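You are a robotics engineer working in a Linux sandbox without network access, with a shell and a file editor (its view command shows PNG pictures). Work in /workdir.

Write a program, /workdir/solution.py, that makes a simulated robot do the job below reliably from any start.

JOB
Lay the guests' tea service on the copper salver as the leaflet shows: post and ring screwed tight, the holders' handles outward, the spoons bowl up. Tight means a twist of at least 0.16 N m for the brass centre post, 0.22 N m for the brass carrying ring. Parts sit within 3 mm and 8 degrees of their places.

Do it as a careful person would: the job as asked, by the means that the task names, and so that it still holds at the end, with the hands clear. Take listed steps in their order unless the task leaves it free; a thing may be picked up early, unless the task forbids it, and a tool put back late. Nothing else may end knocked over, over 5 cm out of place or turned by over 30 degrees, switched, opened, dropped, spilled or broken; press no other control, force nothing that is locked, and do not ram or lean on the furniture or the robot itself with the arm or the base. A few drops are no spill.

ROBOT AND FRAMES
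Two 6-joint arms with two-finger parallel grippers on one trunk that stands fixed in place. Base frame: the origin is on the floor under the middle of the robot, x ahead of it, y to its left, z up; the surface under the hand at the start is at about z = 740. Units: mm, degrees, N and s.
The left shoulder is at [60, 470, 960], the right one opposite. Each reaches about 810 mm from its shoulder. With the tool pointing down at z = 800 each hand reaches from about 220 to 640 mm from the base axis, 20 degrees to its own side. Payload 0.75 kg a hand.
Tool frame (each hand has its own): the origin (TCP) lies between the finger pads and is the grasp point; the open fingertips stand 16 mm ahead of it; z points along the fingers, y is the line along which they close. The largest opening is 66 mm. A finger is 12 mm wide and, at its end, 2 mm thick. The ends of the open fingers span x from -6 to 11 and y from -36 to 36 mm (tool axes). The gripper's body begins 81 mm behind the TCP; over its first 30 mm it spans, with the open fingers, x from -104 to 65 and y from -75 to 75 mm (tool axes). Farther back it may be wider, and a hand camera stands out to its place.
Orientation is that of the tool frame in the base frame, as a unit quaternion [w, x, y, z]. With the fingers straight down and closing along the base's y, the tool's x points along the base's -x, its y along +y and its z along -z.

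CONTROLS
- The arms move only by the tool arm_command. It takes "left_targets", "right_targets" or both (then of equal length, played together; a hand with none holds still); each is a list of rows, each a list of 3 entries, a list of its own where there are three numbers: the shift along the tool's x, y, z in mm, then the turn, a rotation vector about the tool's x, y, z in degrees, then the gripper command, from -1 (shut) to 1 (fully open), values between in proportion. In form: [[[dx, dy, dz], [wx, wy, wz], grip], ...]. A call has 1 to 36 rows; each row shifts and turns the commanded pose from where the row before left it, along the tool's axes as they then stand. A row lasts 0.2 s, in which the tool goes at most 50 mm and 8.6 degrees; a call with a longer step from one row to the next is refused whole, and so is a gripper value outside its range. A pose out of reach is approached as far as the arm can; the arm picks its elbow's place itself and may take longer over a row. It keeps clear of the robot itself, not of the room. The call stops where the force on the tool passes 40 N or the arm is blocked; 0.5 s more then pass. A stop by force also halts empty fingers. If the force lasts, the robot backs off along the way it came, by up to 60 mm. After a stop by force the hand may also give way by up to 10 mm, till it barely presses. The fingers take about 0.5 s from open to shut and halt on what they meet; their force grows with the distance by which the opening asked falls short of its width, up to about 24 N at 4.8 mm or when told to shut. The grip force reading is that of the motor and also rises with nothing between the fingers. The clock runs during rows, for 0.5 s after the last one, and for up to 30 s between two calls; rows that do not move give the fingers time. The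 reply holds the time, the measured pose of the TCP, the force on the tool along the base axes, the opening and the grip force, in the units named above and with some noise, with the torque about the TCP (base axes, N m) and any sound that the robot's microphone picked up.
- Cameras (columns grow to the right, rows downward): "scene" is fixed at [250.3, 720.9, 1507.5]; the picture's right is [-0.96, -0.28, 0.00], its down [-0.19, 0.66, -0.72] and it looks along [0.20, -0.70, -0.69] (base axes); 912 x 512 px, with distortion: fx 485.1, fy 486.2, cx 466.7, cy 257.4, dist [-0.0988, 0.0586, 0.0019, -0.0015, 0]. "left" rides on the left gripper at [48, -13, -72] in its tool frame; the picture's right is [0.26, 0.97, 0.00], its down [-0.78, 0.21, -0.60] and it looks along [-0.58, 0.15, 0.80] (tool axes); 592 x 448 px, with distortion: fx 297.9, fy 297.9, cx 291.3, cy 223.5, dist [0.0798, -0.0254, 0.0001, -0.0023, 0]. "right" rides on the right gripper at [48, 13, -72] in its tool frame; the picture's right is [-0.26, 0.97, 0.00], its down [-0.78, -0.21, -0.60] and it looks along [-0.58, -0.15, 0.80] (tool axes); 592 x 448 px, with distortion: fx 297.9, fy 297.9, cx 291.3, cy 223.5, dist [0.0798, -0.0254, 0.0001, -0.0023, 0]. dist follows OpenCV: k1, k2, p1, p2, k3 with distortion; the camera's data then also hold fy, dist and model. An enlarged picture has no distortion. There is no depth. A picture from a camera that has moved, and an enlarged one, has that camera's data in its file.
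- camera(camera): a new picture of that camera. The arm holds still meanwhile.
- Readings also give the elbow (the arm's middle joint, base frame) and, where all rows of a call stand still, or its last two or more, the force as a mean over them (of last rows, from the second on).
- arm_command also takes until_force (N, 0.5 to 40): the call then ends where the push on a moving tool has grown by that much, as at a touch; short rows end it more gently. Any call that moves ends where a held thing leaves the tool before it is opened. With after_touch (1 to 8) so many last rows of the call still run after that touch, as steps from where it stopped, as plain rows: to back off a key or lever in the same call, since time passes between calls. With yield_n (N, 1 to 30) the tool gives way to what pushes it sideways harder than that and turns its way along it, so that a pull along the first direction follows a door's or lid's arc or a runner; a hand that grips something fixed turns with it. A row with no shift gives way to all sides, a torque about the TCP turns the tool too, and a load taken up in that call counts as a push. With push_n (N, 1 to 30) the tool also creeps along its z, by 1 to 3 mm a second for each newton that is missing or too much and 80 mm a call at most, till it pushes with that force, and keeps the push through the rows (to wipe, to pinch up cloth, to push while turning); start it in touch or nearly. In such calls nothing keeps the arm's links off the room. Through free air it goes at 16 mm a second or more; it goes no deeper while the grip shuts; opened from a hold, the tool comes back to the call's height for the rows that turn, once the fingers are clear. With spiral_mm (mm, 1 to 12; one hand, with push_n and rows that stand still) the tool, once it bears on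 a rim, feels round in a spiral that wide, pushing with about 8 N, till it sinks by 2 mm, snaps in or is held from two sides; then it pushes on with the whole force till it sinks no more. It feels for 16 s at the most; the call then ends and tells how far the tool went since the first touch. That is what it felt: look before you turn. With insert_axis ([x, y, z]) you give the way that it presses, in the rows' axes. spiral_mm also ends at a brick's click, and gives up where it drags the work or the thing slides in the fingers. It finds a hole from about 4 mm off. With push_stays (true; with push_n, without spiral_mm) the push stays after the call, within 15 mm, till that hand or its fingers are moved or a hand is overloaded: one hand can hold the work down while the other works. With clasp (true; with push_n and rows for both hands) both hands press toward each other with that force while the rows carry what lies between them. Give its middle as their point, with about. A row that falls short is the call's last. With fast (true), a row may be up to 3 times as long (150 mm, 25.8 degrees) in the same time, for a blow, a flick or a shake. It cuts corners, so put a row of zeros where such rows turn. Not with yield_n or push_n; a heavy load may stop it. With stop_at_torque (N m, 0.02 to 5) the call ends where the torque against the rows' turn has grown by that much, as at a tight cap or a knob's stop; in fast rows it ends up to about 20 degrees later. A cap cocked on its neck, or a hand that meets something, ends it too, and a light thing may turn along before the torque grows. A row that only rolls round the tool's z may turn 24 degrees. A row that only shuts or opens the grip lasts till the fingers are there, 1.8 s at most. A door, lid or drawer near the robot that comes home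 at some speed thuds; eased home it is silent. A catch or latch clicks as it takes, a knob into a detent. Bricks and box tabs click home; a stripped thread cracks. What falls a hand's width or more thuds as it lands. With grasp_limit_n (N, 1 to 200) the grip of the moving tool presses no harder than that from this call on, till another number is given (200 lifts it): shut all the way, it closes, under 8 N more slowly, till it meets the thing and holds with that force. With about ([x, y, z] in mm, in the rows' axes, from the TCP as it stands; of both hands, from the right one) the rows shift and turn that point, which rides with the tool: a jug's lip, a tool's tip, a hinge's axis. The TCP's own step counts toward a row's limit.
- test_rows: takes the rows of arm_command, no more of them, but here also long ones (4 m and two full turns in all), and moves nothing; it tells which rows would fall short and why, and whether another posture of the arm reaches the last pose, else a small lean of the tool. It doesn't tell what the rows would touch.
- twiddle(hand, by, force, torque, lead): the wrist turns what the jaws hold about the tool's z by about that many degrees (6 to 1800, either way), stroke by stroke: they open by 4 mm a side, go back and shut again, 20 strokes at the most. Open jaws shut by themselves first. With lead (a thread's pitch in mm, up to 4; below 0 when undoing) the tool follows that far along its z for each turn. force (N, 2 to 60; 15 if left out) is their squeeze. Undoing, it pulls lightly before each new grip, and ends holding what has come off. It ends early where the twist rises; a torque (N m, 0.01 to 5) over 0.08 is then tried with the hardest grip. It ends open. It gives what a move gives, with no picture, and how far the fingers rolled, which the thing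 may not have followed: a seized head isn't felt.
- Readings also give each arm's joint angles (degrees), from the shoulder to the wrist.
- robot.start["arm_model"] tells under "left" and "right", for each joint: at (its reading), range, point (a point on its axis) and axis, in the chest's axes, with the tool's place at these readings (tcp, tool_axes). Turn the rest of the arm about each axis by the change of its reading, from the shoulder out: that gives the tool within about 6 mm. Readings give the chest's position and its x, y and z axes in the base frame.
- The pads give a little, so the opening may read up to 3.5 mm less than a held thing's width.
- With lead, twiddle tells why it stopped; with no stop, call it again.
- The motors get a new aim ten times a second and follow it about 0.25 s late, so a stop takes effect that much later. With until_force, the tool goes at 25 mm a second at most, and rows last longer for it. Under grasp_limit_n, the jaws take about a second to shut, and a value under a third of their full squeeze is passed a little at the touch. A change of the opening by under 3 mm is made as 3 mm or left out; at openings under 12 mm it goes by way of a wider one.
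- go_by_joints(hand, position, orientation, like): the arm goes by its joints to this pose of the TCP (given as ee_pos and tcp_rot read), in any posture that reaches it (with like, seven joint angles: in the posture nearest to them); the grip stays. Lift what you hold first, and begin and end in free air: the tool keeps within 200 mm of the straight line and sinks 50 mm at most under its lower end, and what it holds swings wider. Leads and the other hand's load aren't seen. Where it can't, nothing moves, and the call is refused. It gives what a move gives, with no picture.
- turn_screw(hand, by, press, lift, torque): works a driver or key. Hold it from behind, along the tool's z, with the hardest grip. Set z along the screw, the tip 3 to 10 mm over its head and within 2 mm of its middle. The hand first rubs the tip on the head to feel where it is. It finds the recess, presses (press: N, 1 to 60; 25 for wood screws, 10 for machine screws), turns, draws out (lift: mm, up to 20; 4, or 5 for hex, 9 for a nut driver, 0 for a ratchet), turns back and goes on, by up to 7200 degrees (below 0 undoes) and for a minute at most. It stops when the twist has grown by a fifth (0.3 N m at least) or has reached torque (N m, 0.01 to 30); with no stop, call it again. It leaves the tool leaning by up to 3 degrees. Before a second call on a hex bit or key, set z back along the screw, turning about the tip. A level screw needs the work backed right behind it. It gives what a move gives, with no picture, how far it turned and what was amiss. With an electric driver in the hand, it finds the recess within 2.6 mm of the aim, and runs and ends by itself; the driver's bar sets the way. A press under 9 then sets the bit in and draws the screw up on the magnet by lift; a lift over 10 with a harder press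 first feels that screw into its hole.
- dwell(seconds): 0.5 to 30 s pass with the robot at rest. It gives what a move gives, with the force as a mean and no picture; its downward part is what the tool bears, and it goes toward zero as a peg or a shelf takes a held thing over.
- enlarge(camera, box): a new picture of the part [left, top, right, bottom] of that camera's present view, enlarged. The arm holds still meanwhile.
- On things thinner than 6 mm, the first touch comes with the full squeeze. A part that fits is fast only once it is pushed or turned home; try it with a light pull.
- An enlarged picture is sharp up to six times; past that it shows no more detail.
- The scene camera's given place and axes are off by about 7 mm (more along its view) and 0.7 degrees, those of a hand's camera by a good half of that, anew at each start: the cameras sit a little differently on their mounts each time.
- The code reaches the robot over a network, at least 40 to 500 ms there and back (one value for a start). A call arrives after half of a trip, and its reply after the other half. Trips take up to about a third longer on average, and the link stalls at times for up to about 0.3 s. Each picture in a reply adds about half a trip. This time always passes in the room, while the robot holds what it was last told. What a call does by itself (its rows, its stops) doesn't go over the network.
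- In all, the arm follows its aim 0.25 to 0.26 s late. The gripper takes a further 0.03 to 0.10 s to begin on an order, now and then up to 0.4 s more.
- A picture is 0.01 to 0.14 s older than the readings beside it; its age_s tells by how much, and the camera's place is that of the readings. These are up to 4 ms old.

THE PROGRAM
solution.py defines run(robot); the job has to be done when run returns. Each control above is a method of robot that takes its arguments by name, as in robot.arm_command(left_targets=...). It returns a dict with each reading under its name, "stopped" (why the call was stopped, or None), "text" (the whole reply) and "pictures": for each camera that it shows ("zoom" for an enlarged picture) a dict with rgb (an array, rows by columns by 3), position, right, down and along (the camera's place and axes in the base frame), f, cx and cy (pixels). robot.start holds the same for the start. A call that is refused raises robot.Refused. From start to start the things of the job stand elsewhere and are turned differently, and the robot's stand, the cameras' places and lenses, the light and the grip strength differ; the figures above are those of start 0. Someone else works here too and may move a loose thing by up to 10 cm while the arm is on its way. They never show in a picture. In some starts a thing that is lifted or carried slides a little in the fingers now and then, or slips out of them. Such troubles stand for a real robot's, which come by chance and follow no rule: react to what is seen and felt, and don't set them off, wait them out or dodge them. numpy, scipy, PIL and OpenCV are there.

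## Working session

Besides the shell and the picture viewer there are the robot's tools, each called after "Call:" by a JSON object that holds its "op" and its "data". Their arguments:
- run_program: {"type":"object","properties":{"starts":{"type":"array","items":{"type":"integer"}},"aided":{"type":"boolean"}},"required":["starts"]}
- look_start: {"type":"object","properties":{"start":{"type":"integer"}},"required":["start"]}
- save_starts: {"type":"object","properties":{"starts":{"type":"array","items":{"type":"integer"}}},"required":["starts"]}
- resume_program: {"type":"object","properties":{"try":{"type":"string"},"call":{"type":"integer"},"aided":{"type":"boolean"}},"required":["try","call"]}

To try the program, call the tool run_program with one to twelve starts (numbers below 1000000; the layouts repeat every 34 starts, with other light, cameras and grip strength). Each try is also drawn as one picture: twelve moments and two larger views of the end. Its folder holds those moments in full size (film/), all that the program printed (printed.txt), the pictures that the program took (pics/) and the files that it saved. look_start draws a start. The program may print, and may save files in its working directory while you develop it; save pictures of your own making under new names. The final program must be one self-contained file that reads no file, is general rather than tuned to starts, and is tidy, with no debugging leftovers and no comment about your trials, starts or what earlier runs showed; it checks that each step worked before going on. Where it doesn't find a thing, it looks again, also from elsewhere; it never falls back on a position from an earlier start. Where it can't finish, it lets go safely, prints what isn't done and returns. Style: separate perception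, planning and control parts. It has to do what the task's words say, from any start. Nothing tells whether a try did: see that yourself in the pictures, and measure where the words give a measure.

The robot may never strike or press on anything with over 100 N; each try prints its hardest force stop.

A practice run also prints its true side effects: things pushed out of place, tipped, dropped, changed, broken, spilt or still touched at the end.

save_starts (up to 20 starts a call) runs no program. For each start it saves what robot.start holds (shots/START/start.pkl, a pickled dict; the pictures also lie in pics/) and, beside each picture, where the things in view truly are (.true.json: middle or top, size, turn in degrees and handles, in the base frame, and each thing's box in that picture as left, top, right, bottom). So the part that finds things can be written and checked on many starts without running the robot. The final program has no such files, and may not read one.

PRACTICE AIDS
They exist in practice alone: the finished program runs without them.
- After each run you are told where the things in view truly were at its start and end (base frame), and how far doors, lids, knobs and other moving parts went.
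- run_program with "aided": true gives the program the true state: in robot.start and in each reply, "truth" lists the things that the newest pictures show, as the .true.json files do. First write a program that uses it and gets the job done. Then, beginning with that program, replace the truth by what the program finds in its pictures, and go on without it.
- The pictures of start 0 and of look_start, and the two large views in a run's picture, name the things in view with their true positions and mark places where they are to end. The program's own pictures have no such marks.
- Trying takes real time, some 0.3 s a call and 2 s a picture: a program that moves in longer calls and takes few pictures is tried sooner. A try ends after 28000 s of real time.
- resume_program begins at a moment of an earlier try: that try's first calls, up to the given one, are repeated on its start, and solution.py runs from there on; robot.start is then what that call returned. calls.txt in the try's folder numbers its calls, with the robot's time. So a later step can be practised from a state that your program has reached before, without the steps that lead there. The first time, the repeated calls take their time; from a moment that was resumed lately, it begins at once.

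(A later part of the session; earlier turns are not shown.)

```bash
cd /workdir; sed -n 300,510p src/f_job.py; cat src/e_control.py
```

```text
        """Sets the held thing into the first of the places that it can go in, feeling about if it catches on the rim."""
        for nudge in ((0, 0), (0, 0), (1.3, 0), (0, 1.3), (-1.3, 0), (0, -1.3)):
            place, pose = self.bring(places)
            height = self.lower(place, shift(*nudge) @ pose)
            self.world.calibration.loosen_salver(1.5 * (place.name is not None))
            if height < 3 + THREAD_DEPTH * (place.skew_cost > 0) and not self.beside_socket(place):
                self.held.place = place.name
                return
            self.lift(place.depth - height)
        raise Setback(f"the {self.held.kind.name} doesn't go in")

    def screw(self):
        """Screws the held thing home stroke by stroke, pressing down so that the salver doesn't turn along."""
        arm, thing, torques = self.arm, self.held, [0.0] * 7
        for _ in range(MOST_STROKES):
            posture, runout = arm.reading, self.grasp.runout
            end = min(posture[5] + (2 * np.arcsin(3.5 / runout) if runout > 3.5 else np.inf), JOINT_HIGH[5])
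            while arm.reading[5] < end - 6 * DEG and arm.gap > self.grasp.width - 4:
                snug = max(torques[-4:]) > SNUG
                torques.append(arm.twist(posture, min(end - arm.reading[5], (5 if snug else 22) * DEG), 9 if snug else 4))
                thing.tight = tight_enough(torques, TIGHT[thing.kind])
                if thing.tight:
                    return
            self.regrip()
        raise Setback(f"the {thing.kind.name} doesn't get tight")

    def regrip(self):
        """Lets go of a thing on its thread, winds the wrist back and takes hold again."""
        arm, thing = self.arm, self.held
        self.let_go(FULL_OPENING - 10)
        room = arm.reading[5] - JOINT_LOW[5]
        arm.roll(-(room - room % thing.kind.period if thing.kind.period else room))
        self.world.calibration.loosen_salver(1.5)
        self.sight(thing)
        seat = self.world.calibration.salver() @ LAYOUT[thing.kind][0]
        seat = shift(*seat[:3, 3] + UP * np.clip(thing.pose[2, 3] - seat[2, 3], 0, THREAD_DEPTH))
        spins = yaw_of(thing.pose) + (np.array([0, np.pi]) if thing.kind.period else circle(360))
        self.grasp = grasps_of(thing.kind)[grasps_of(thing.kind).runout.argmin()]
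        tools = seat @ turn(Z, spins) @ self.grasp.pose
        self.close_on(thing, tools[norm(to_step(inverse(arm.tool) @ tools)[:, 3:]).argmin()])

    def let_go(self, opening=None):
        """Opens the fingers on the held thing, which is then thought to be where it was."""
        arm, thing = self.arm, self.held
        arm.relax()
        thing.pose, self.held = arm.tool @ self.in_hand, None
        self.world.things.append(thing)
        arm.set_opening(opening or self.grasp.opening)

    def withdraw(self):
        """Draws the open fingers back from a thing."""
        grasp, self.grasp = self.grasp, None
        self.arm.slide(self.arm.tool @ shift(z=-grasp.back))
        self.arm.set_opening(max(grasp.opening, 40))

    def leave(self):
        """Lets go of the held thing, draws back, and looks where it has come to sit."""
        thing = self.held
        self.let_go()
        self.withdraw()
        self.sight(thing)
        thing.place = self.world.place_of(thing)

    def draw_salver(self):
        """Slides the salver a little nearer, if the arms could hardly work over its middle."""
        plan = plan_pull(self.world)
        if plan is None:
            return
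        hand, tool, pull = plan
        self.use(hand)
        arm, self.arm.opening = self.arm, PULL_OPENING
        self.go(self.reach(tool @ shift(z=-45)))
        self.look()
        arm.slide(tool, SLOW)
        arm.settle(tool, tolerances=(1.5, 1.5, 1.5))
        start = arm.tool
        try:
            arm.set_opening(0)
            arm.slide(shift(*pull) @ start, SLOW)
        finally:
            self.world.calibration.push_salver((arm.tool - start)[:3, 3])
            self.world.views.clear()
            arm.relax()
            arm.set_opening(PULL_OPENING)
        arm.slide(arm.tool @ shift(z=-45))
        self.look()

    def candidates(self, kind, name):
        """The thing that sits in a place, if one does, or else those that may be put there: first what is in the way."""
        seated, loose = self.world.at_place(kind, name), [thing for thing in self.world.of_kind(kind) if thing.place is None]
        return [seated] if seated else [thing for thing in loose if on_salver(self.world, thing)] or loose

    def fill(self, kind, name):
        """One move towards having a thing of the kind sit in the place of that name, and tight if it has a thread."""
        def own_place():
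            return next(place for place in places_for(self.world, kind) if place.name == name)

        def places():
            first = plan.via or own_place()
            if plan.tipping:
                first.allow_tipping()
            return [first] + stopovers(self.world, thing)

        things, plan = self.candidates(kind, name), None
        for close in (np.inf, CLOSE_COST) * bool(things):
            plan = plan or plan_transfer(self.world, things, own_place(), self.penalties, close)
        if plan is None:
            self.penalties.clear()
            raise Setback(f"there is no {kind.name} to be had")
        thing, depth = plan.thing, origin_of(self.world, plan.thing).depth
        try:
            self.close_on(thing, self.approach(plan))
            if thing.place is None:
                self.lift(depth)
                self.put(places)
            if kind in TIGHT and thing.place is not None and plan.grasp.coaxial:
                self.screw()
            self.leave()
            if plan.via:
                thing.place = None
            elif thing.place is None:
                raise Setback(f"the {kind.name} doesn't sit in its place")
        except Setback:
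            self.penalties[thing, plan.hand] = self.penalties.get((thing, plan.hand), 0) + plan.misgivings()
            raise

    def recover(self):
        """Frees the working hand after a setback: what it still holds is set down, and it draws back."""
        arm, thing = self.arm, self.held
        if thing and arm.gap <= 1:
            self.traces.append(carry(arm.tool @ self.in_hand, thing.kind.shape.centre))
            self.held = None
        elif thing:
            moved = (arm.tool @ self.in_hand - thing.pose)[:3, 3]
            if thing.place is None and norm(moved[:2]) < 8 and moved[2] < origin_of(self.world, thing).depth + 3:
                arm.slide(shift(z=-moved[2]) @ arm.tool, SLOW)
            elif thing.place is None:
                if self.astray:
                    self.overview()
                self.put(lambda: stopovers(self.world, thing) + last_resorts(self.world, thing, arm.tool @ self.in_hand))
            self.leave()
        if self.grasp:
            self.withdraw()
        if self.astray:
            self.overview()

    def inspect(self):
        """Looks the laid salver over from several sides; what is out of place is then due again."""
        self.world.views.clear()
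        centre = carry(inverse(self.world.calibration.mat()), self.world.calibration.salver()[:3, 3])[:2]
        self.scan(centre - 100, centre + 100, 2.2)
        for thing in self.world.things:
            if on_salver(self.world, thing) and measure(self.world, self.world.views, thing):
                thing.place = self.world.place_of(thing, 1.25)

    def due(self):
        """The kinds and the names of the places that are still to be done, in the leaflet's order."""
        sitting = {(thing.kind, thing.place) for thing in self.world.things if thing.tight or thing.kind not in TIGHT}
        return [(kind, place.name) for kind in KINDS for place in places_for(self.world, kind) if (kind, place.name) not in sitting]

    def lay(self):
        """Works through the leaflet, and starts a step anew where it goes wrong.

        The salver is inspected before the holders are filled, and at the end.
        """
        tries, unchecked = collections.Counter(), None
        while self.due() or unchecked:
            kind, name = (self.due() or [(None, None)])[0]
            tries[kind, name] += 1
            if tries[kind, name] > MOST_TRIES:
                return
            try:
                self.recover()
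                if self.traces or kind and not self.candidates(kind, name):
                    self.search()
                if kind is None or kind is GLASS and unchecked is HOLDER:
                    self.inspect()
                    unchecked = None
                elif (kind, name) in self.due():
                    if kind is POST and not any(on_salver(self.world, thing) for thing in self.world.things):
                        self.draw_salver()
                    unchecked = kind
                    self.fill(kind, name)
            except Setback as setback:
                print(f"Setback: {setback}.")

    def finish(self):
        """Leaves the hands empty and clear."""
        for _ in range(3):
            try:
                self.recover()
                self.park(self.arm)
                return
            except Setback as setback:
                print(f"Setback: {setback}.")


def run(robot):
    job = Job(robot)
    try:
        job.find_salver()
        job.lay()
    except Setback as setback:
        print(f"Giving up: {setback}.")
    job.finish()
    undone = collections.Counter(kind.name for kind, _ in job.due())
    print("Not done: " + ", ".join(f"{count} x {name}" for name, count in undone.items()) if undone else "The service is laid.")


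# ======================================================================================================================
# Control
# ======================================================================================================================

ROW_TIME, MOST_ROWS = 0.2, 36
ROW_SHIFT, ROW_TURN, ROW_ROLL = 47.0, 8.3 * DEG, 23 * DEG       # the most that is asked of one row
BRISK, STEADY, SLOW = 190.0, 70.0, 22.0     # speeds of the tool in mm/s; a turn counts by the arc at TURN_RADIUS
TURN_RADIUS = 300.0
TCP = np.zeros(3)


class Setback(Exception):
    """A step has not gone as planned."""


def strides(hand, way):
    """How far the tool shifts between each two postures of a way, and how far it or any joint turns."""
    tools = tool_pose(hand, way)
    steps = to_step(inverse(tools[:-1]) @ tools[1:])
    return norm(steps[:, :3]), np.maximum(norm(steps[:, 3:]), np.abs(np.diff(way, axis=0)).max(1))


class Arm:
    """One arm, whose soft joints sag under their load and come to rest anywhere in a band about their aim.

    The aim therefore leads each joint by the edge of that band in its direction of travel. `reading` and `aim` are in
    the motors' terms, `joints` and `tool` in those of the room. `mass` is that of what the hand holds.
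    """

    SAG = np.array([0, 0.15, 0.118, 0.65, 0.3, 0]) * DEG            # for each N m of load
    PLAY = np.array([0.15, 0.17, 0.33, 0.15, 0.18, 0.17]) * DEG     # half the band without a load
    DRAG = np.array([0, 0.085, 0, 0, 0, 0]) * DEG                   # what each N m of load adds to that
    STIR = 0.025 * DEG          # the least change of a joint that is asked for
    JERK = 0.35 * DEG           # the wrist's joints can't make smaller steps than this

    def __init__(self, robot, hand, calibration):
        self.robot, self.hand, self.calibration = robot, hand, calibration
        self.signs = np.where([True, False, False, True, False, True], -SIDE[hand], 1)
        self.aim, self.command, self.trim, self.opening, self.mass = None, None, np.eye(4), FULL_OPENING, 0.0
        self.note(robot.start)

    def note(self, reply):
        """Takes the readings of a reply. The joint angles are coarse, so the tool's pose is used to refine them."""
        self.readings = {key[len(self.hand) + 1:]: value for key, value in reply.items() if key.startswith(self.hand)}
        self.gap, self.stopped = self.readings["finger_gap"], reply["stopped"]
        coarse = np.array(self.readings["joint angles"])[[0, 1, 3, 4, 5, 6]] * DEG * self.signs
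        tool = tool_pose(self.hand, coarse)
        spin = Rotation.from_quat(np.roll(self.readings["tcp_rot"], -1)) * Rotation.from_matrix(tool[:3, :3]).inv()
        weights = 1 / np.r_[np.full(3, 0.12), np.full(3, 0.06 * DEG), np.full(6, 0.03 * DEG)]
        rates = np.vstack([jacobian(self.hand, coarse, tool[:3, 3]), np.eye(6)]) * weights[:, None]
        errors = np.r_[self.readings["ee_pos"] - tool[:3, 3], spin.as_rotvec(), np.zeros(6)] * weights
        self.reading = coarse + np.linalg.lstsq(rates, errors, rcond=None)[0]

    @property
    def joints(self):
        return self.reading + self.calibration.joint_errors(self.hand, self.reading)

    @property
    def tool(self):
        return self.trim @ tool_pose(self.hand, self.joints)

    def call(self, control, **arguments):
        try:
            return getattr(self.robot, control)(**arguments)
        except self.robot.Refused as refusal:
            self.aim = None
            raise Setback(f"the {self.hand} arm refused: {refusal}") from refusal

    def picture(self):
        picture = self.call("enlarge", camera=self.hand, box=[0, 0, 592, 448])["pictures"]["zoom"]
        return View(self.hand, picture, self.reading, self.gap)

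    def agree_with(self, view):
        """Takes the view's word for where the tool is, as long as the arm stays near."""
        self.trim = view.tool @ inverse(tool_pose(self.hand, self.joints))

    def anchor(self):
        """Makes the aim known again, by an absolute move to where the arm stands."""
        aim = self.aim_for(self.reading)
        pose = tool_pose(self.hand, aim)
        self.note(self.call("go_by_joints", hand=self.hand, position=pose[:3, 3].tolist(), like=self.readings["joint angles"],
                            orientation=np.roll(Rotation.from_matrix(pose[:3, :3]).as_quat(), 1).tolist()))
        self.aim, self.command = aim, pose

    def send(self, aims):
        """Commands the joint angles, in a row or more each. The robot takes rounded rows, so each makes up for the last."""
        if self.aim is None:
            self.anchor()
        aims = np.vstack([self.aim, aims])
        shifts, turns = strides(self.hand, aims)
        counts = np.maximum(shifts / ROW_SHIFT, turns / np.where(np.diff(aims, axis=0)[:, :5].any(1), ROW_TURN, ROW_ROLL))
        aims = np.vstack([np.linspace(one, other, int(count) + 2)[1:] for one, other, count in zip(aims, aims[1:], counts)])
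        for first in range(0, len(aims), MOST_ROWS):
            part, rows = aims[first:first + MOST_ROWS], []
            for pose in tool_pose(self.hand, part):
                step = to_step(inverse(self.command) @ pose)
                rows.append([step[:3].round(1).tolist(), (step[3:] / DEG).round(2).tolist(),
                             float(2 * self.opening / FULL_OPENING - 1)])
                self.command = self.command @ to_pose(np.r_[rows[-1][0], np.multiply(rows[-1][1], DEG)])
            self.note(self.call("arm_command", **{f"{self.hand}_targets": rows}))
            self.aim = None if self.stopped else part[-1]
            if self.stopped:
                raise Setback(f"the {self.hand} arm was stopped: {self.stopped}")

    def aim_for(self, reading, lead=0.0):
        """The aim at which the joints stand at the reading: in the middle of their bands, or so many half bands on."""
        torques = weight_torques(self.hand, reading)
        return reading - self.SAG * torques + lead * (self.PLAY + self.DRAG * np.abs(torques))

    def follow(self, way, speed, pressing=False, urge=1.0):
        """Moves along a way of joint angles, easing in and out; `urge` scales the lead of the aims.

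        Unless it is pressing on something, the arm ends with its aims in the middle of their bands, where the joints
        don't creep.
        """
        way = np.vstack([self.joints, way])
        shifts, turns = strides(self.hand, way)
        lifting = np.interp(effort(self.hand, way[1:], self.mass), [EASY_EFFORT, MOST_EFFORT], [BRISK, 0.5 * SLOW])
        lifts = -np.diff(way[:, 1]) * lever_of(self.hand, way[1:])
        travel = np.r_[0, np.cumsum(np.max([shifts, TURN_RADIUS * turns, lifts * np.where(lifting < speed, speed / lifting, 0)], 0))]
        ramp = 3 if travel[-1] > 4 * speed * ROW_TIME else 1
        count = int(travel[-1] / (speed * ROW_TIME)) + ramp
        pace = np.minimum(np.minimum(np.arange(count), np.arange(count)[::-1]) + 1, ramp)
        way = np.column_stack([np.interp(travel[-1] * np.cumsum(pace) / pace.sum(), travel, joint) for joint in way.T])
        reached, headings, aims = self.reading, np.zeros(6), []
        for goal in way - self.calibration.joint_errors(self.hand, way - self.joints + self.reading):
            moving = np.abs(goal - reached) > self.STIR
            headings, reached = np.where(moving, np.sign(goal - reached), headings), np.where(moving, goal, reached)
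            aims.append(self.aim_for(reached, urge * headings))
        self.send(aims if pressing else aims + [aims[-1], self.aim_for(reached)])

    def way_along(self, tools, point=TCP, stiffness=JERK):
        """Joint angles that take a point of the tool along with the poses.

        A joint of the wrist that would move less than `stiffness` stays, and the arm makes up for it.
        """
        tools = inverse(self.trim) @ tools
        way = np.unwrap(np.vstack([self.joints, joints_for(self.hand, within_reach(self.hand, tools, point)[0])]), axis=0)[1:]
        if not np.isfinite(way).all():
            raise Setback(f"the {self.hand} arm can't reach")
        still = 3 + np.flatnonzero(np.abs(way - self.joints).max(0)[3:] < stiffness)
        way[:, still] = self.joints[still]
        for joints, goal in zip(way, carry(tools, point)):
            for _ in range(2):
                at = carry(tool_pose(self.hand, joints), point)
                joints[:3] += np.linalg.solve(jacobian(self.hand, joints, at)[:3, :3], goal - at)
        return way

    def slide(self, tool, speed=STEADY, point=TCP, stiffness=JERK, pressing=False):
        """Moves straight to a pose of the tool."""
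        count = int(norm(tool[:3, 3] - self.tool[:3, 3]) / 4) + 3
        self.follow(self.way_along(between(self.tool, tool, count)[1:], point, stiffness), speed, pressing)

    def shortfall(self, tool, point, outward_tolerance):
        """The changes of waist, shoulder and elbow that bring a point of the tool to its place, and what each is worth.

        Their worths are the shifts sideways, in height and outward; the elbow stays if its own is within the tolerance.
        """
        change = (self.way_along(tool[None], point, np.inf)[0] - self.joints)[:3]
        waist, shoulder, elbow = jacobian(self.hand, self.joints, carry(self.tool, point))[:3, :3].T
        levers = norm(np.array([waist, shoulder, elbow - shoulder * elbow[2] / shoulder[2]]))
        if abs(change[2]) * levers[2] < outward_tolerance:
            change[1:] = change[1] + change[2] * elbow[2] / shoulder[2], 0
        return change, np.abs(change) * levers

    def settle(self, tool, point=TCP, tolerances=(0.7, 1.2, 0.7)):
        """Brings a point of the tool to its place, to within the tolerances sideways, in height and outward.

        For the last bit the shoulder moves on its own, as it shakes the other joints loose.
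        """
        urge, asked = np.ones(6), np.zeros(6)
        for _ in range(8):
            change, worths = self.shortfall(tool, point, tolerances[2])
            due = worths > tolerances
            if not due.any():
                return
            half_band = self.aim_for(self.reading, 1) - self.aim_for(self.reading)
            urge[:3] += np.clip(0.5 * change * np.sign(asked[:3]) / half_band[:3], -0.2, 0.2)
            asked[:3] = change * ([0, 1, 0] if due[1] and abs(change[2]) < 0.6 * DEG else due)
            self.follow(self.joints + asked, SLOW, urge=urge)

    def dip(self, tool, point, beyond):
        """Lowers a point of the tool onto its place, and `beyond` it, by the shoulder alone, which is the truest way."""
        self.settle(tool, point, (0.35, np.inf, 0.4))
        goal = self.joints
        goal[1] += self.shortfall(tool, point, np.inf)[0][1] + beyond / lever_of(self.hand, goal)
        self.follow(goal, SLOW, pressing=True)

    def twist(self, posture, angle, force):
        """Rolls the hand on, while the arm keeps a posture and presses down with about that force. Returns the torque."""
        aim = self.aim_for(posture, np.eye(6)[1])
        aim[1] += self.SAG[1] * force * lever_of(self.hand, posture) / 1000
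        aim[5] = self.aim[5] + angle
        self.send([aim])
        return self.readings["torque"][2]

    def roll(self, angle):
        """Rolls the free hand about its own axis."""
        self.send(self.aim_for(self.reading) + np.outer([0, angle], np.eye(6)[5]))

    def relax(self):
        """Stops pressing on whatever the hand touches."""
        self.send([self.aim_for(self.reading)])

    def set_opening(self, opening, mass=0.0):
        self.opening, self.mass = opening, mass
        self.send([self.aim_for(self.reading) if self.aim is None else self.aim])
```

```bash
cd /workdir; sed -n 1,290p src/d_planning.py
```

```text
# ======================================================================================================================
# Planning
# ======================================================================================================================

JOINT_LOW = np.array([-130, -95, 24, -110, 9, -166]) * DEG
JOINT_HIGH = np.array([130, 69, 166, 110, 121, 166]) * DEG
JOINT_EASE = np.array([10, 6, 22, 50, 23, 20]) * DEG       # nearer than this to a limit, a posture is less welcome
LONGEST_SPAN, EASY_SPAN = 600.0, 592.0                      # from the shoulder to the wrist
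EASY_EFFORT, MOST_EFFORT = 10.2, 11.9                       # N m; between these the shoulder lifts only slowly
CARRY_HEIGHT = 852.0                                        # over all loose things but the post, wherever they may be
HOVER = 12.0                                                # over the rim that a thing is put into
RELAY_COST = 4.0                                            # of setting a thing down and taking it anew
CLOSE_COST = 8.0                                            # of a pose that leaves next to no room


def strain(joints):
    """A cost that grows towards the limits of the joints; infinite beyond them."""
    room = np.minimum(joints - JOINT_LOW, JOINT_HIGH - joints)
    return np.where(np.all(room > 0, -1), np.sum(np.maximum(1 - room / JOINT_EASE, 0) ** 2, -1), np.inf)


def within_reach(hand, tools, point=np.zeros(3), span=LONGEST_SPAN):
    """The tool pose(s), leaned about a point of the tool as far as the arm's length demands, and those leans."""
    pivot = carry(tools, point)
    to_wrist, to_shoulder = wrist_of(tools) - pivot, SHOULDER[hand] - pivot
    a, b = norm(to_wrist), norm(to_shoulder)
    lean = np.maximum(np.arccos(np.clip(np.sum(to_wrist * to_shoulder, -1) / (a * b), -1, 1))
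                      - np.arccos(np.clip((a * a + b * b - span ** 2) / (2 * a * b), -1, 1)), 0)
    return turned_about(pivot, unit(np.cross(to_wrist, to_shoulder)) * lean[..., None]) @ tools, lean


def between(start, end, count):
    """Poses along the straight way from one pose to another, both included."""
    share = np.linspace(0, 1, count)[:, None]
    poses = start @ to_pose(share * to_step(inverse(start) @ end))
    poses[:, :3, 3] = start[:3, 3] + share * (end[:3, 3] - start[:3, 3])
    return poses


class Clutter:
    """All that the arm has to keep clear of: a height map grown by several margins, and the column on the salver.

    The column's dish overhangs, so it is kept as a table of distances by radius and height instead. `close` is the
    cost of going very close to things.
    """

    STEP, LOW, SIZE = 2.5, np.array([0.0, -700.0]), np.array([400, 640])
    MARGINS = (0, 2.5, 5, 7.5, 10, 15)

    def __init__(self, world, without=None, unseen=0.0, close=CLOSE_COST):
        self.finger_costs = np.array([np.inf, close, 2, 0.8, 0.3, 0.1, 0])          # by the number of margins that are kept
        self.body_costs = np.array([np.inf, np.inf, close, 3, 1.2, 0.4, 0])
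        mat, salver = world.calibration.mat(), world.calibration.salver()
        column = [thing for thing in world.others(without) if thing.place is not None and thing.kind in (POST, DISH, RING)]
        self.axis, free = salver[:3, 3].astype(np.float32), np.ones((64, 220), np.uint8)
        for thing in column:
            free[self.column_cells(carry(thing.pose, thing.kind.fine_skin))] = 0
        self.column = cv2.distanceTransform(free, cv2.DIST_L2, 5)
        cells = np.column_stack(grid(*(low + self.STEP * np.arange(size) for low, size in zip(self.LOW, self.SIZE)), [0]))
        tops = np.maximum(self.surroundings(world, cells), unseen)
        points = np.vstack([carry(salver, SALVER_SKIN), carry(mat, MAT_SKIN)] + [
            carry(thing.pose, thing.kind.skin) for thing in world.others(without) if thing not in column])
        np.maximum.at(tops, self.cells(points), points[:, 2])
        tops, ground = (layer.reshape(self.SIZE).astype(np.float32) for layer in (tops, world.level(cells)))
        self.maps = []
        for margin in self.MARGINS:
            disc = cv2.getStructuringElement(cv2.MORPH_ELLIPSE, (2 * int(margin / self.STEP) + 1,) * 2)
            self.maps.append(np.maximum(cv2.dilate(tops, disc) + margin, cv2.dilate(ground, disc) + 0.4 * margin - 1.2).ravel())

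    @staticmethod
    def surroundings(world, cells):
        """The heights of the robot's own stand, of the leaflet, and of what else may stand behind the mat."""
        back = inverse(world.calibration.mat())
        x, y, _ = carry(back, cells).T
        beside = [points[:, 1].min() - 12 for points in (carry(back @ thing.pose, thing.kind.hull) for thing in world.things)
                  if points[:, 0].max() > LEAFLET_FOOT and points[:, 1].min() > 100]
        leaflet = (x > LEAFLET_FOOT) & (y > LEAFLET_SPAN[0]) & (y < min(beside + [LEAFLET_SPAN[1]]))
        return np.max([np.where(leaflet, np.minimum(TABLE_Z + 2.5 * (x - LEAFLET_FOOT), 1020), 0),
                       np.where((x > LEAFLET_FOOT - 15) & (y <= LEAFLET_SPAN[0] - 100), TABLE_Z + 50, 0),
                       np.where(cells[:, 0] < 178, 838, 0)]
                      + [np.where(norm(cells[:, :2] - shoulder[:2]) < 95, 1030, 0) for shoulder in SHOULDER.values()], 0)

    def keep_off(self, hand, joints, distance):
        """Adds an arm, with all that lies under it and so far about it."""
        frames, taken = joint_frames(hand, joints), np.zeros(self.SIZE, np.uint8)
        corners = np.array([(frames[i][1::-1, 3] - self.LOW[::-1]) / self.STEP for i in (2, 3, 6)], np.int32)
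        cv2.polylines(taken, [corners], False, 1, int(2 * distance / self.STEP))
        self.maps = [np.where(taken.ravel(), np.float32(np.inf), heights) for heights in self.maps]
        return self

    def cells(self, points):
        i, j = (np.clip((points[..., axis] - np.float32(self.LOW[axis])) * np.float32(1 / self.STEP) + np.float32(0.5),
                        0, int(self.SIZE[axis]) - 1).astype(np.int32) for axis in (X, Y))
        return i * int(self.SIZE[1]) + j

    def column_cells(self, points):
        x, y, z = (points[..., axis] - self.axis[axis] for axis in (X, Y, Z))
        return np.minimum(np.sqrt(x * x + y * y) + 0.5, 63).astype(np.int32), np.clip(z + 0.5, 0, 219).astype(np.int32)

    def margins_kept(self, points, sag=0.0):
        """For each set of points, how many of the margins all of them keep."""
        cells, heights = self.cells(points), points[..., 2] - np.float32(sag)
        kept, live = np.full(len(points), len(self.maps)), np.arange(len(points))
        for heightmap in self.maps[::-1]:
            live = live[np.any(heights[live] < heightmap[cells[live]], 1)]
            kept[live] -= 1
        gap = self.column[self.column_cells(points[kept > 0])].min(1, initial=99)
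        kept[kept > 0] = np.minimum(kept[kept > 0], np.searchsorted(self.MARGINS, gap - 1))
        return kept

    def room(self, hand, joints, openings, load=np.zeros((0, 3)), stride=1):
        """The margins that the fingers and their load keep, and those that the rest of the arm keeps."""
        frames = joint_frames(hand, joints)
        tools = frames[-1].astype(np.float32)
        finger, kept = FINGER_SKIN[::stride].astype(np.float32), []
        for side in (1, -1):
            moved = tools @ shift(y=side * np.broadcast_to(openings, len(tools)) / 2).astype(np.float32)
            kept.append(self.margins_kept(carry(moved, finger * np.float32([1, side, 1]))))
        kept.append(self.margins_kept(carry(tools, load.astype(np.float32))))
        body = np.concatenate([carry(tools, BODY_SKIN[hand][::stride].astype(np.float32)),
                               carry(frames[3].astype(np.float32), FOREARM_SKIN[::stride].astype(np.float32))], 1)
        return np.min(kept, 0), self.margins_kept(body, 3.0)

    def cost(self, hand, joints, openings):
        costs = np.zeros(len(joints))
        for stride in (13, 1):
            live = np.isfinite(costs)
            fingers, body = self.room(hand, joints[live], openings[live], stride=stride)
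            costs[live] = self.finger_costs[fingers] + self.body_costs[body]
        return costs


class Grasp:
    """One or many ways to hold a thing: the tool's pose in the thing's frame, and what goes with it.

    The fingers come from `back` behind it with that `opening`, pass the thing's side for the last `depth` of the way,
    and close to the `width`. `mass` is that of the thing.
    """

    def __init__(self, *fields):
        self.fields = [np.asarray(field) for field in fields]
        self.pose, self.width, self.opening, self.back, self.depth, self.cost, self.mass = self.fields

    def __getitem__(self, index):
        return Grasp(*(field[index] for field in self.fields))

    def shifted_to(self, pose):
        return Grasp(pose, *self.fields[1:])

    @property
    def runout(self):
        """How far the thing is from turning true when the wrist rolls; infinite for a hoop that is held edge to edge."""
        point, along = self.pose[..., :3, 3], self.pose[..., :3, 2]
        return np.where(self.width < 30, norm(point[..., :2] + 4 * along[..., :2]) + 60 * (np.pi - tilt_of(self.pose)), np.inf)

    @property
    def coaxial(self):
        return self.runout < 2


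def touches(kind, pose, opening, margin):
    """Whether the gripper at a pose in the thing's frame comes within the margin of the thing."""
    points = carry(inverse(pose), kind.skin).astype(np.float32)
    near = on_finger(points[(np.abs(points[:, 0]) < 32) & (points[:, 2] < FINGERTIP + 3)], opening)
    return (FINGER.contains(near[near[:, 1] > -3], margin).any()
            or any(body.contains(points[points[:, 2] < -62], 6).any() for body in GRIPPER_BODY.values()))


@functools.cache
def grasps_of(kind):
    """The grasps in which only the pads touch a thing of the kind; for a round one, those with one heading."""
    pitches = np.r_[np.arange(-60, 61, 5), 68, 76, np.arange(90, 271, 18), -76, -68] * DEG
    rows = []
    for site in kind.sites:
        opening = site.opening
        nearby = kind.fine_skin[norm(kind.fine_skin - site.point) < opening / 2 + 35]
        for heading, pitch in itertools.product(site.headings, pitches):
            poses = (shift(*site.point) @ turn(Z, heading - np.pi / 2) @ shift(np.arange(-6, 7, 2) if site.slack else [0])
                     @ turn(Y, np.pi + pitch) @ shift(-site.aside, 0, site.depth - FINGERTIP))
            (width, middle), pose = min(((pinch(carry(inverse(pose), nearby), opening), pose) for pose in poses),
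                                        key=lambda option: option[0][0])
            pose = pose @ shift(y=middle * (site.slack > 0))
            if width < site.width + site.slack + 0.5 and not any(touches(kind, pose @ shift(z=-gap), opening, 1.5) for gap in (0, 25)):
                back = max(40, FINGERTIP + 15 - carry(inverse(pose), kind.hull)[:, 2].min())
                cost = site.hold + site.swivel * abs(wrap(pitch))
                rows.append((pose, max(width, site.width), opening, back, site.depth + 8, cost, kind.mass))
    return Grasp(*zip(*rows))


def handling_costs(clutter, hand, poses, grasps, depth):
    """The cost of taking a thing from each of the poses, or of leaving it there, with each of the grasps.

    `depth` is how far the thing has to move straight up or down there.
    """
    tools = poses[:, None] @ grasps.pose
    costs = np.where(tools[..., 2, 2] < -0.15, 0.3 * (1 + tools[..., 2, 2]) + 2 * np.abs(tools[..., 2, 1]), np.inf)
    live = np.nonzero(np.isfinite(costs))
    joints = joints_for(hand, within_reach(hand, tools[live])[0])
    efforts = effort(hand, joints, grasps.mass[live[1]])
    costs[live] += strain(joints) + np.where(efforts < MOST_EFFORT, 2 * np.maximum(efforts - EASY_EFFORT, 0), np.inf)
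    for share_back, rise, most_lean in ((0, 0, 2), (0, depth, 3), (0, depth + HOVER, 5), (0.5, 0, 4), (1, 0, 8)):
        live = np.nonzero(np.isfinite(costs))
        for part in np.array_split(np.arange(len(live[0])), len(live[0]) // 500 + 1):
            index = live[0][part], live[1][part]
            station, lean = within_reach(hand, shift(z=rise) @ tools[index] @ shift(z=-share_back * grasps.back[index[1]]))
            joints = joints_for(hand, station)
            cost = np.where(lean < most_lean * DEG, 0.2 * strain(joints) + lean / (most_lean * DEG), np.inf)
            fine = np.isfinite(cost)
            if (rise != depth or not rise) and fine.any():
                cost[fine] += (0.4 if share_back or rise else 1) * clutter.cost(hand, joints[fine], grasps.opening[index[1]][fine])
            costs[index] += cost
    return costs


class Place:
    """Where a thing may be put: its pose, the turns about its axis that will do, with their costs, and its depth.

    A thing with a `foot` of some radius may be let go slightly tipped, and then settles by itself. On a thread,
    `skew_cost` is that of a grasp that won't do for screwing.
    """

    def __init__(self, pose, depth=0.0, spins=(0.0,), spin_costs=0.0, name=None, skew_cost=0.0, foot=0.0):
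        self.pose, self.depth, self.name, self.skew_cost, self.foot = pose, depth, name, skew_cost, foot
        self.poses, self.pose_costs = pose @ turn(Z, spins), np.broadcast_to(spin_costs, len(spins))

    def allow_tipping(self):
        tips = shift(z=self.foot * np.sin(TIP)) @ turn(Z, circle(6)) @ turn(X, TIP) @ turn(Z, -circle(6))
        self.poses = np.vstack([self.poses, *(self.pose @ tips[:, None] @ inverse(self.pose) @ self.poses)])
        self.pose_costs, self.foot = np.concatenate([self.pose_costs] + 6 * [self.pose_costs + 1.0]), 0.0

    def costs(self, clutter, hand, grasps):
        costs = handling_costs(clutter, hand, self.poses, grasps, self.depth) + self.pose_costs[:, None]
        return costs + np.where(grasps.coaxial, 0, self.skew_cost)


TIP = 5 * DEG
FEET = {HOLDER: 20.0, GLASS: 17.5, LID: 29.0}
ANY_SPIN = circle(24)
DEPTHS = {POST: 10.0, DISH: 44.0, RING: 10.0, HOLDER: 7.0, GLASS: 22.0, LID: 6.0, SPOON: 40.0}


def places_for(world, kind):
    """The places of a kind on the salver, from the hardest to reach to the easiest.

    A thing that goes into another one is aimed halfway between its true place and the other's mouth.
    """
    poses, below = world.calibration.salver() @ LAYOUT[kind], {GLASS: HOLDER, LID: GLASS}.get(kind)
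    for thing in world.of_kind(below):
        if thing.place is not None:
            poses[thing.place, :2, 3] = (poses[thing.place, :2, 3] + carry(thing.pose, below.height * UP)[:2]) / 2
    spins = np.zeros(1) if kind is HOLDER else circle(24 if kind.period else 48)
    spin_costs = 0.8 * np.abs(wrap(spins - SPOON_SPIN, np.pi)) * (kind is SPOON)
    places = [Place(pose, DEPTHS[kind], spins, spin_costs, name, 2.5 * (kind in TIGHT), FEET.get(kind, 0.0))
              for name, pose in enumerate(poses)]
    shoulders = [SHOULDER["right"]] if kind is SPOON else SHOULDER.values()
    return sorted(places, key=lambda place: -min(norm(place.pose[:2, 3] - shoulder[:2]) for shoulder in shoulders))


def on_salver(world, thing):
    return norm(thing.middle[:2] - world.calibration.salver()[:2, 3]) < SALVER_RADIUS


def origin_of(world, thing):
    """The place that a thing is to be taken from. An upright spoon turns a little to suit the fingers."""
    kind, upright = thing.kind, tilt_of(thing.pose) < 20 * DEG
    if kind is SPOON and upright:
        spins = np.arange(-75, 91, 15) * DEG
        return Place(thing.pose, DEPTHS[kind], spins, 1.5 * spins ** 2)
    return Place(thing.pose, DEPTHS[kind] * on_salver(world, thing), (0.0,) if kind.period else ANY_SPIN,
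                 skew_cost=0 if thing.place is None else np.inf)


def free_spots(world, thing, radius):
    """Spots on the mat with so much room about them, apart from the thing; those first that both hands reach."""
    mat, salver = world.calibration.mat(), world.calibration.salver()
    others = np.vstack([carry(other.pose, other.kind.hull) for other in world.others(thing)] + [carry(mat, MAT_SKIN)])
    spots = carry(mat, np.column_stack(grid(*(np.arange(low + radius + 4, high - radius - 4, 12)
                                              for low, high in MAT_EXTENT.T), [0])))
    free = np.minimum(cKDTree(others[:, :2]).query(spots[:, :2])[0], norm(spots[:, :2] - salver[:2, 3]) - SALVER_RADIUS)
    farthest = np.max([norm(spots[:, :2] - shoulder[:2]) for shoulder in SHOULDER.values()], 0)
    order = np.argsort(farthest - 3 * np.minimum(free - radius, 45))
    chosen = []
    for spot in spots[order[free[order] > radius + 10]]:
        if len(chosen) < 12 and all(norm(spot - other) > 50 for other in chosen):
            chosen.append(spot)
    return np.reshape(chosen, (-1, 3))
```

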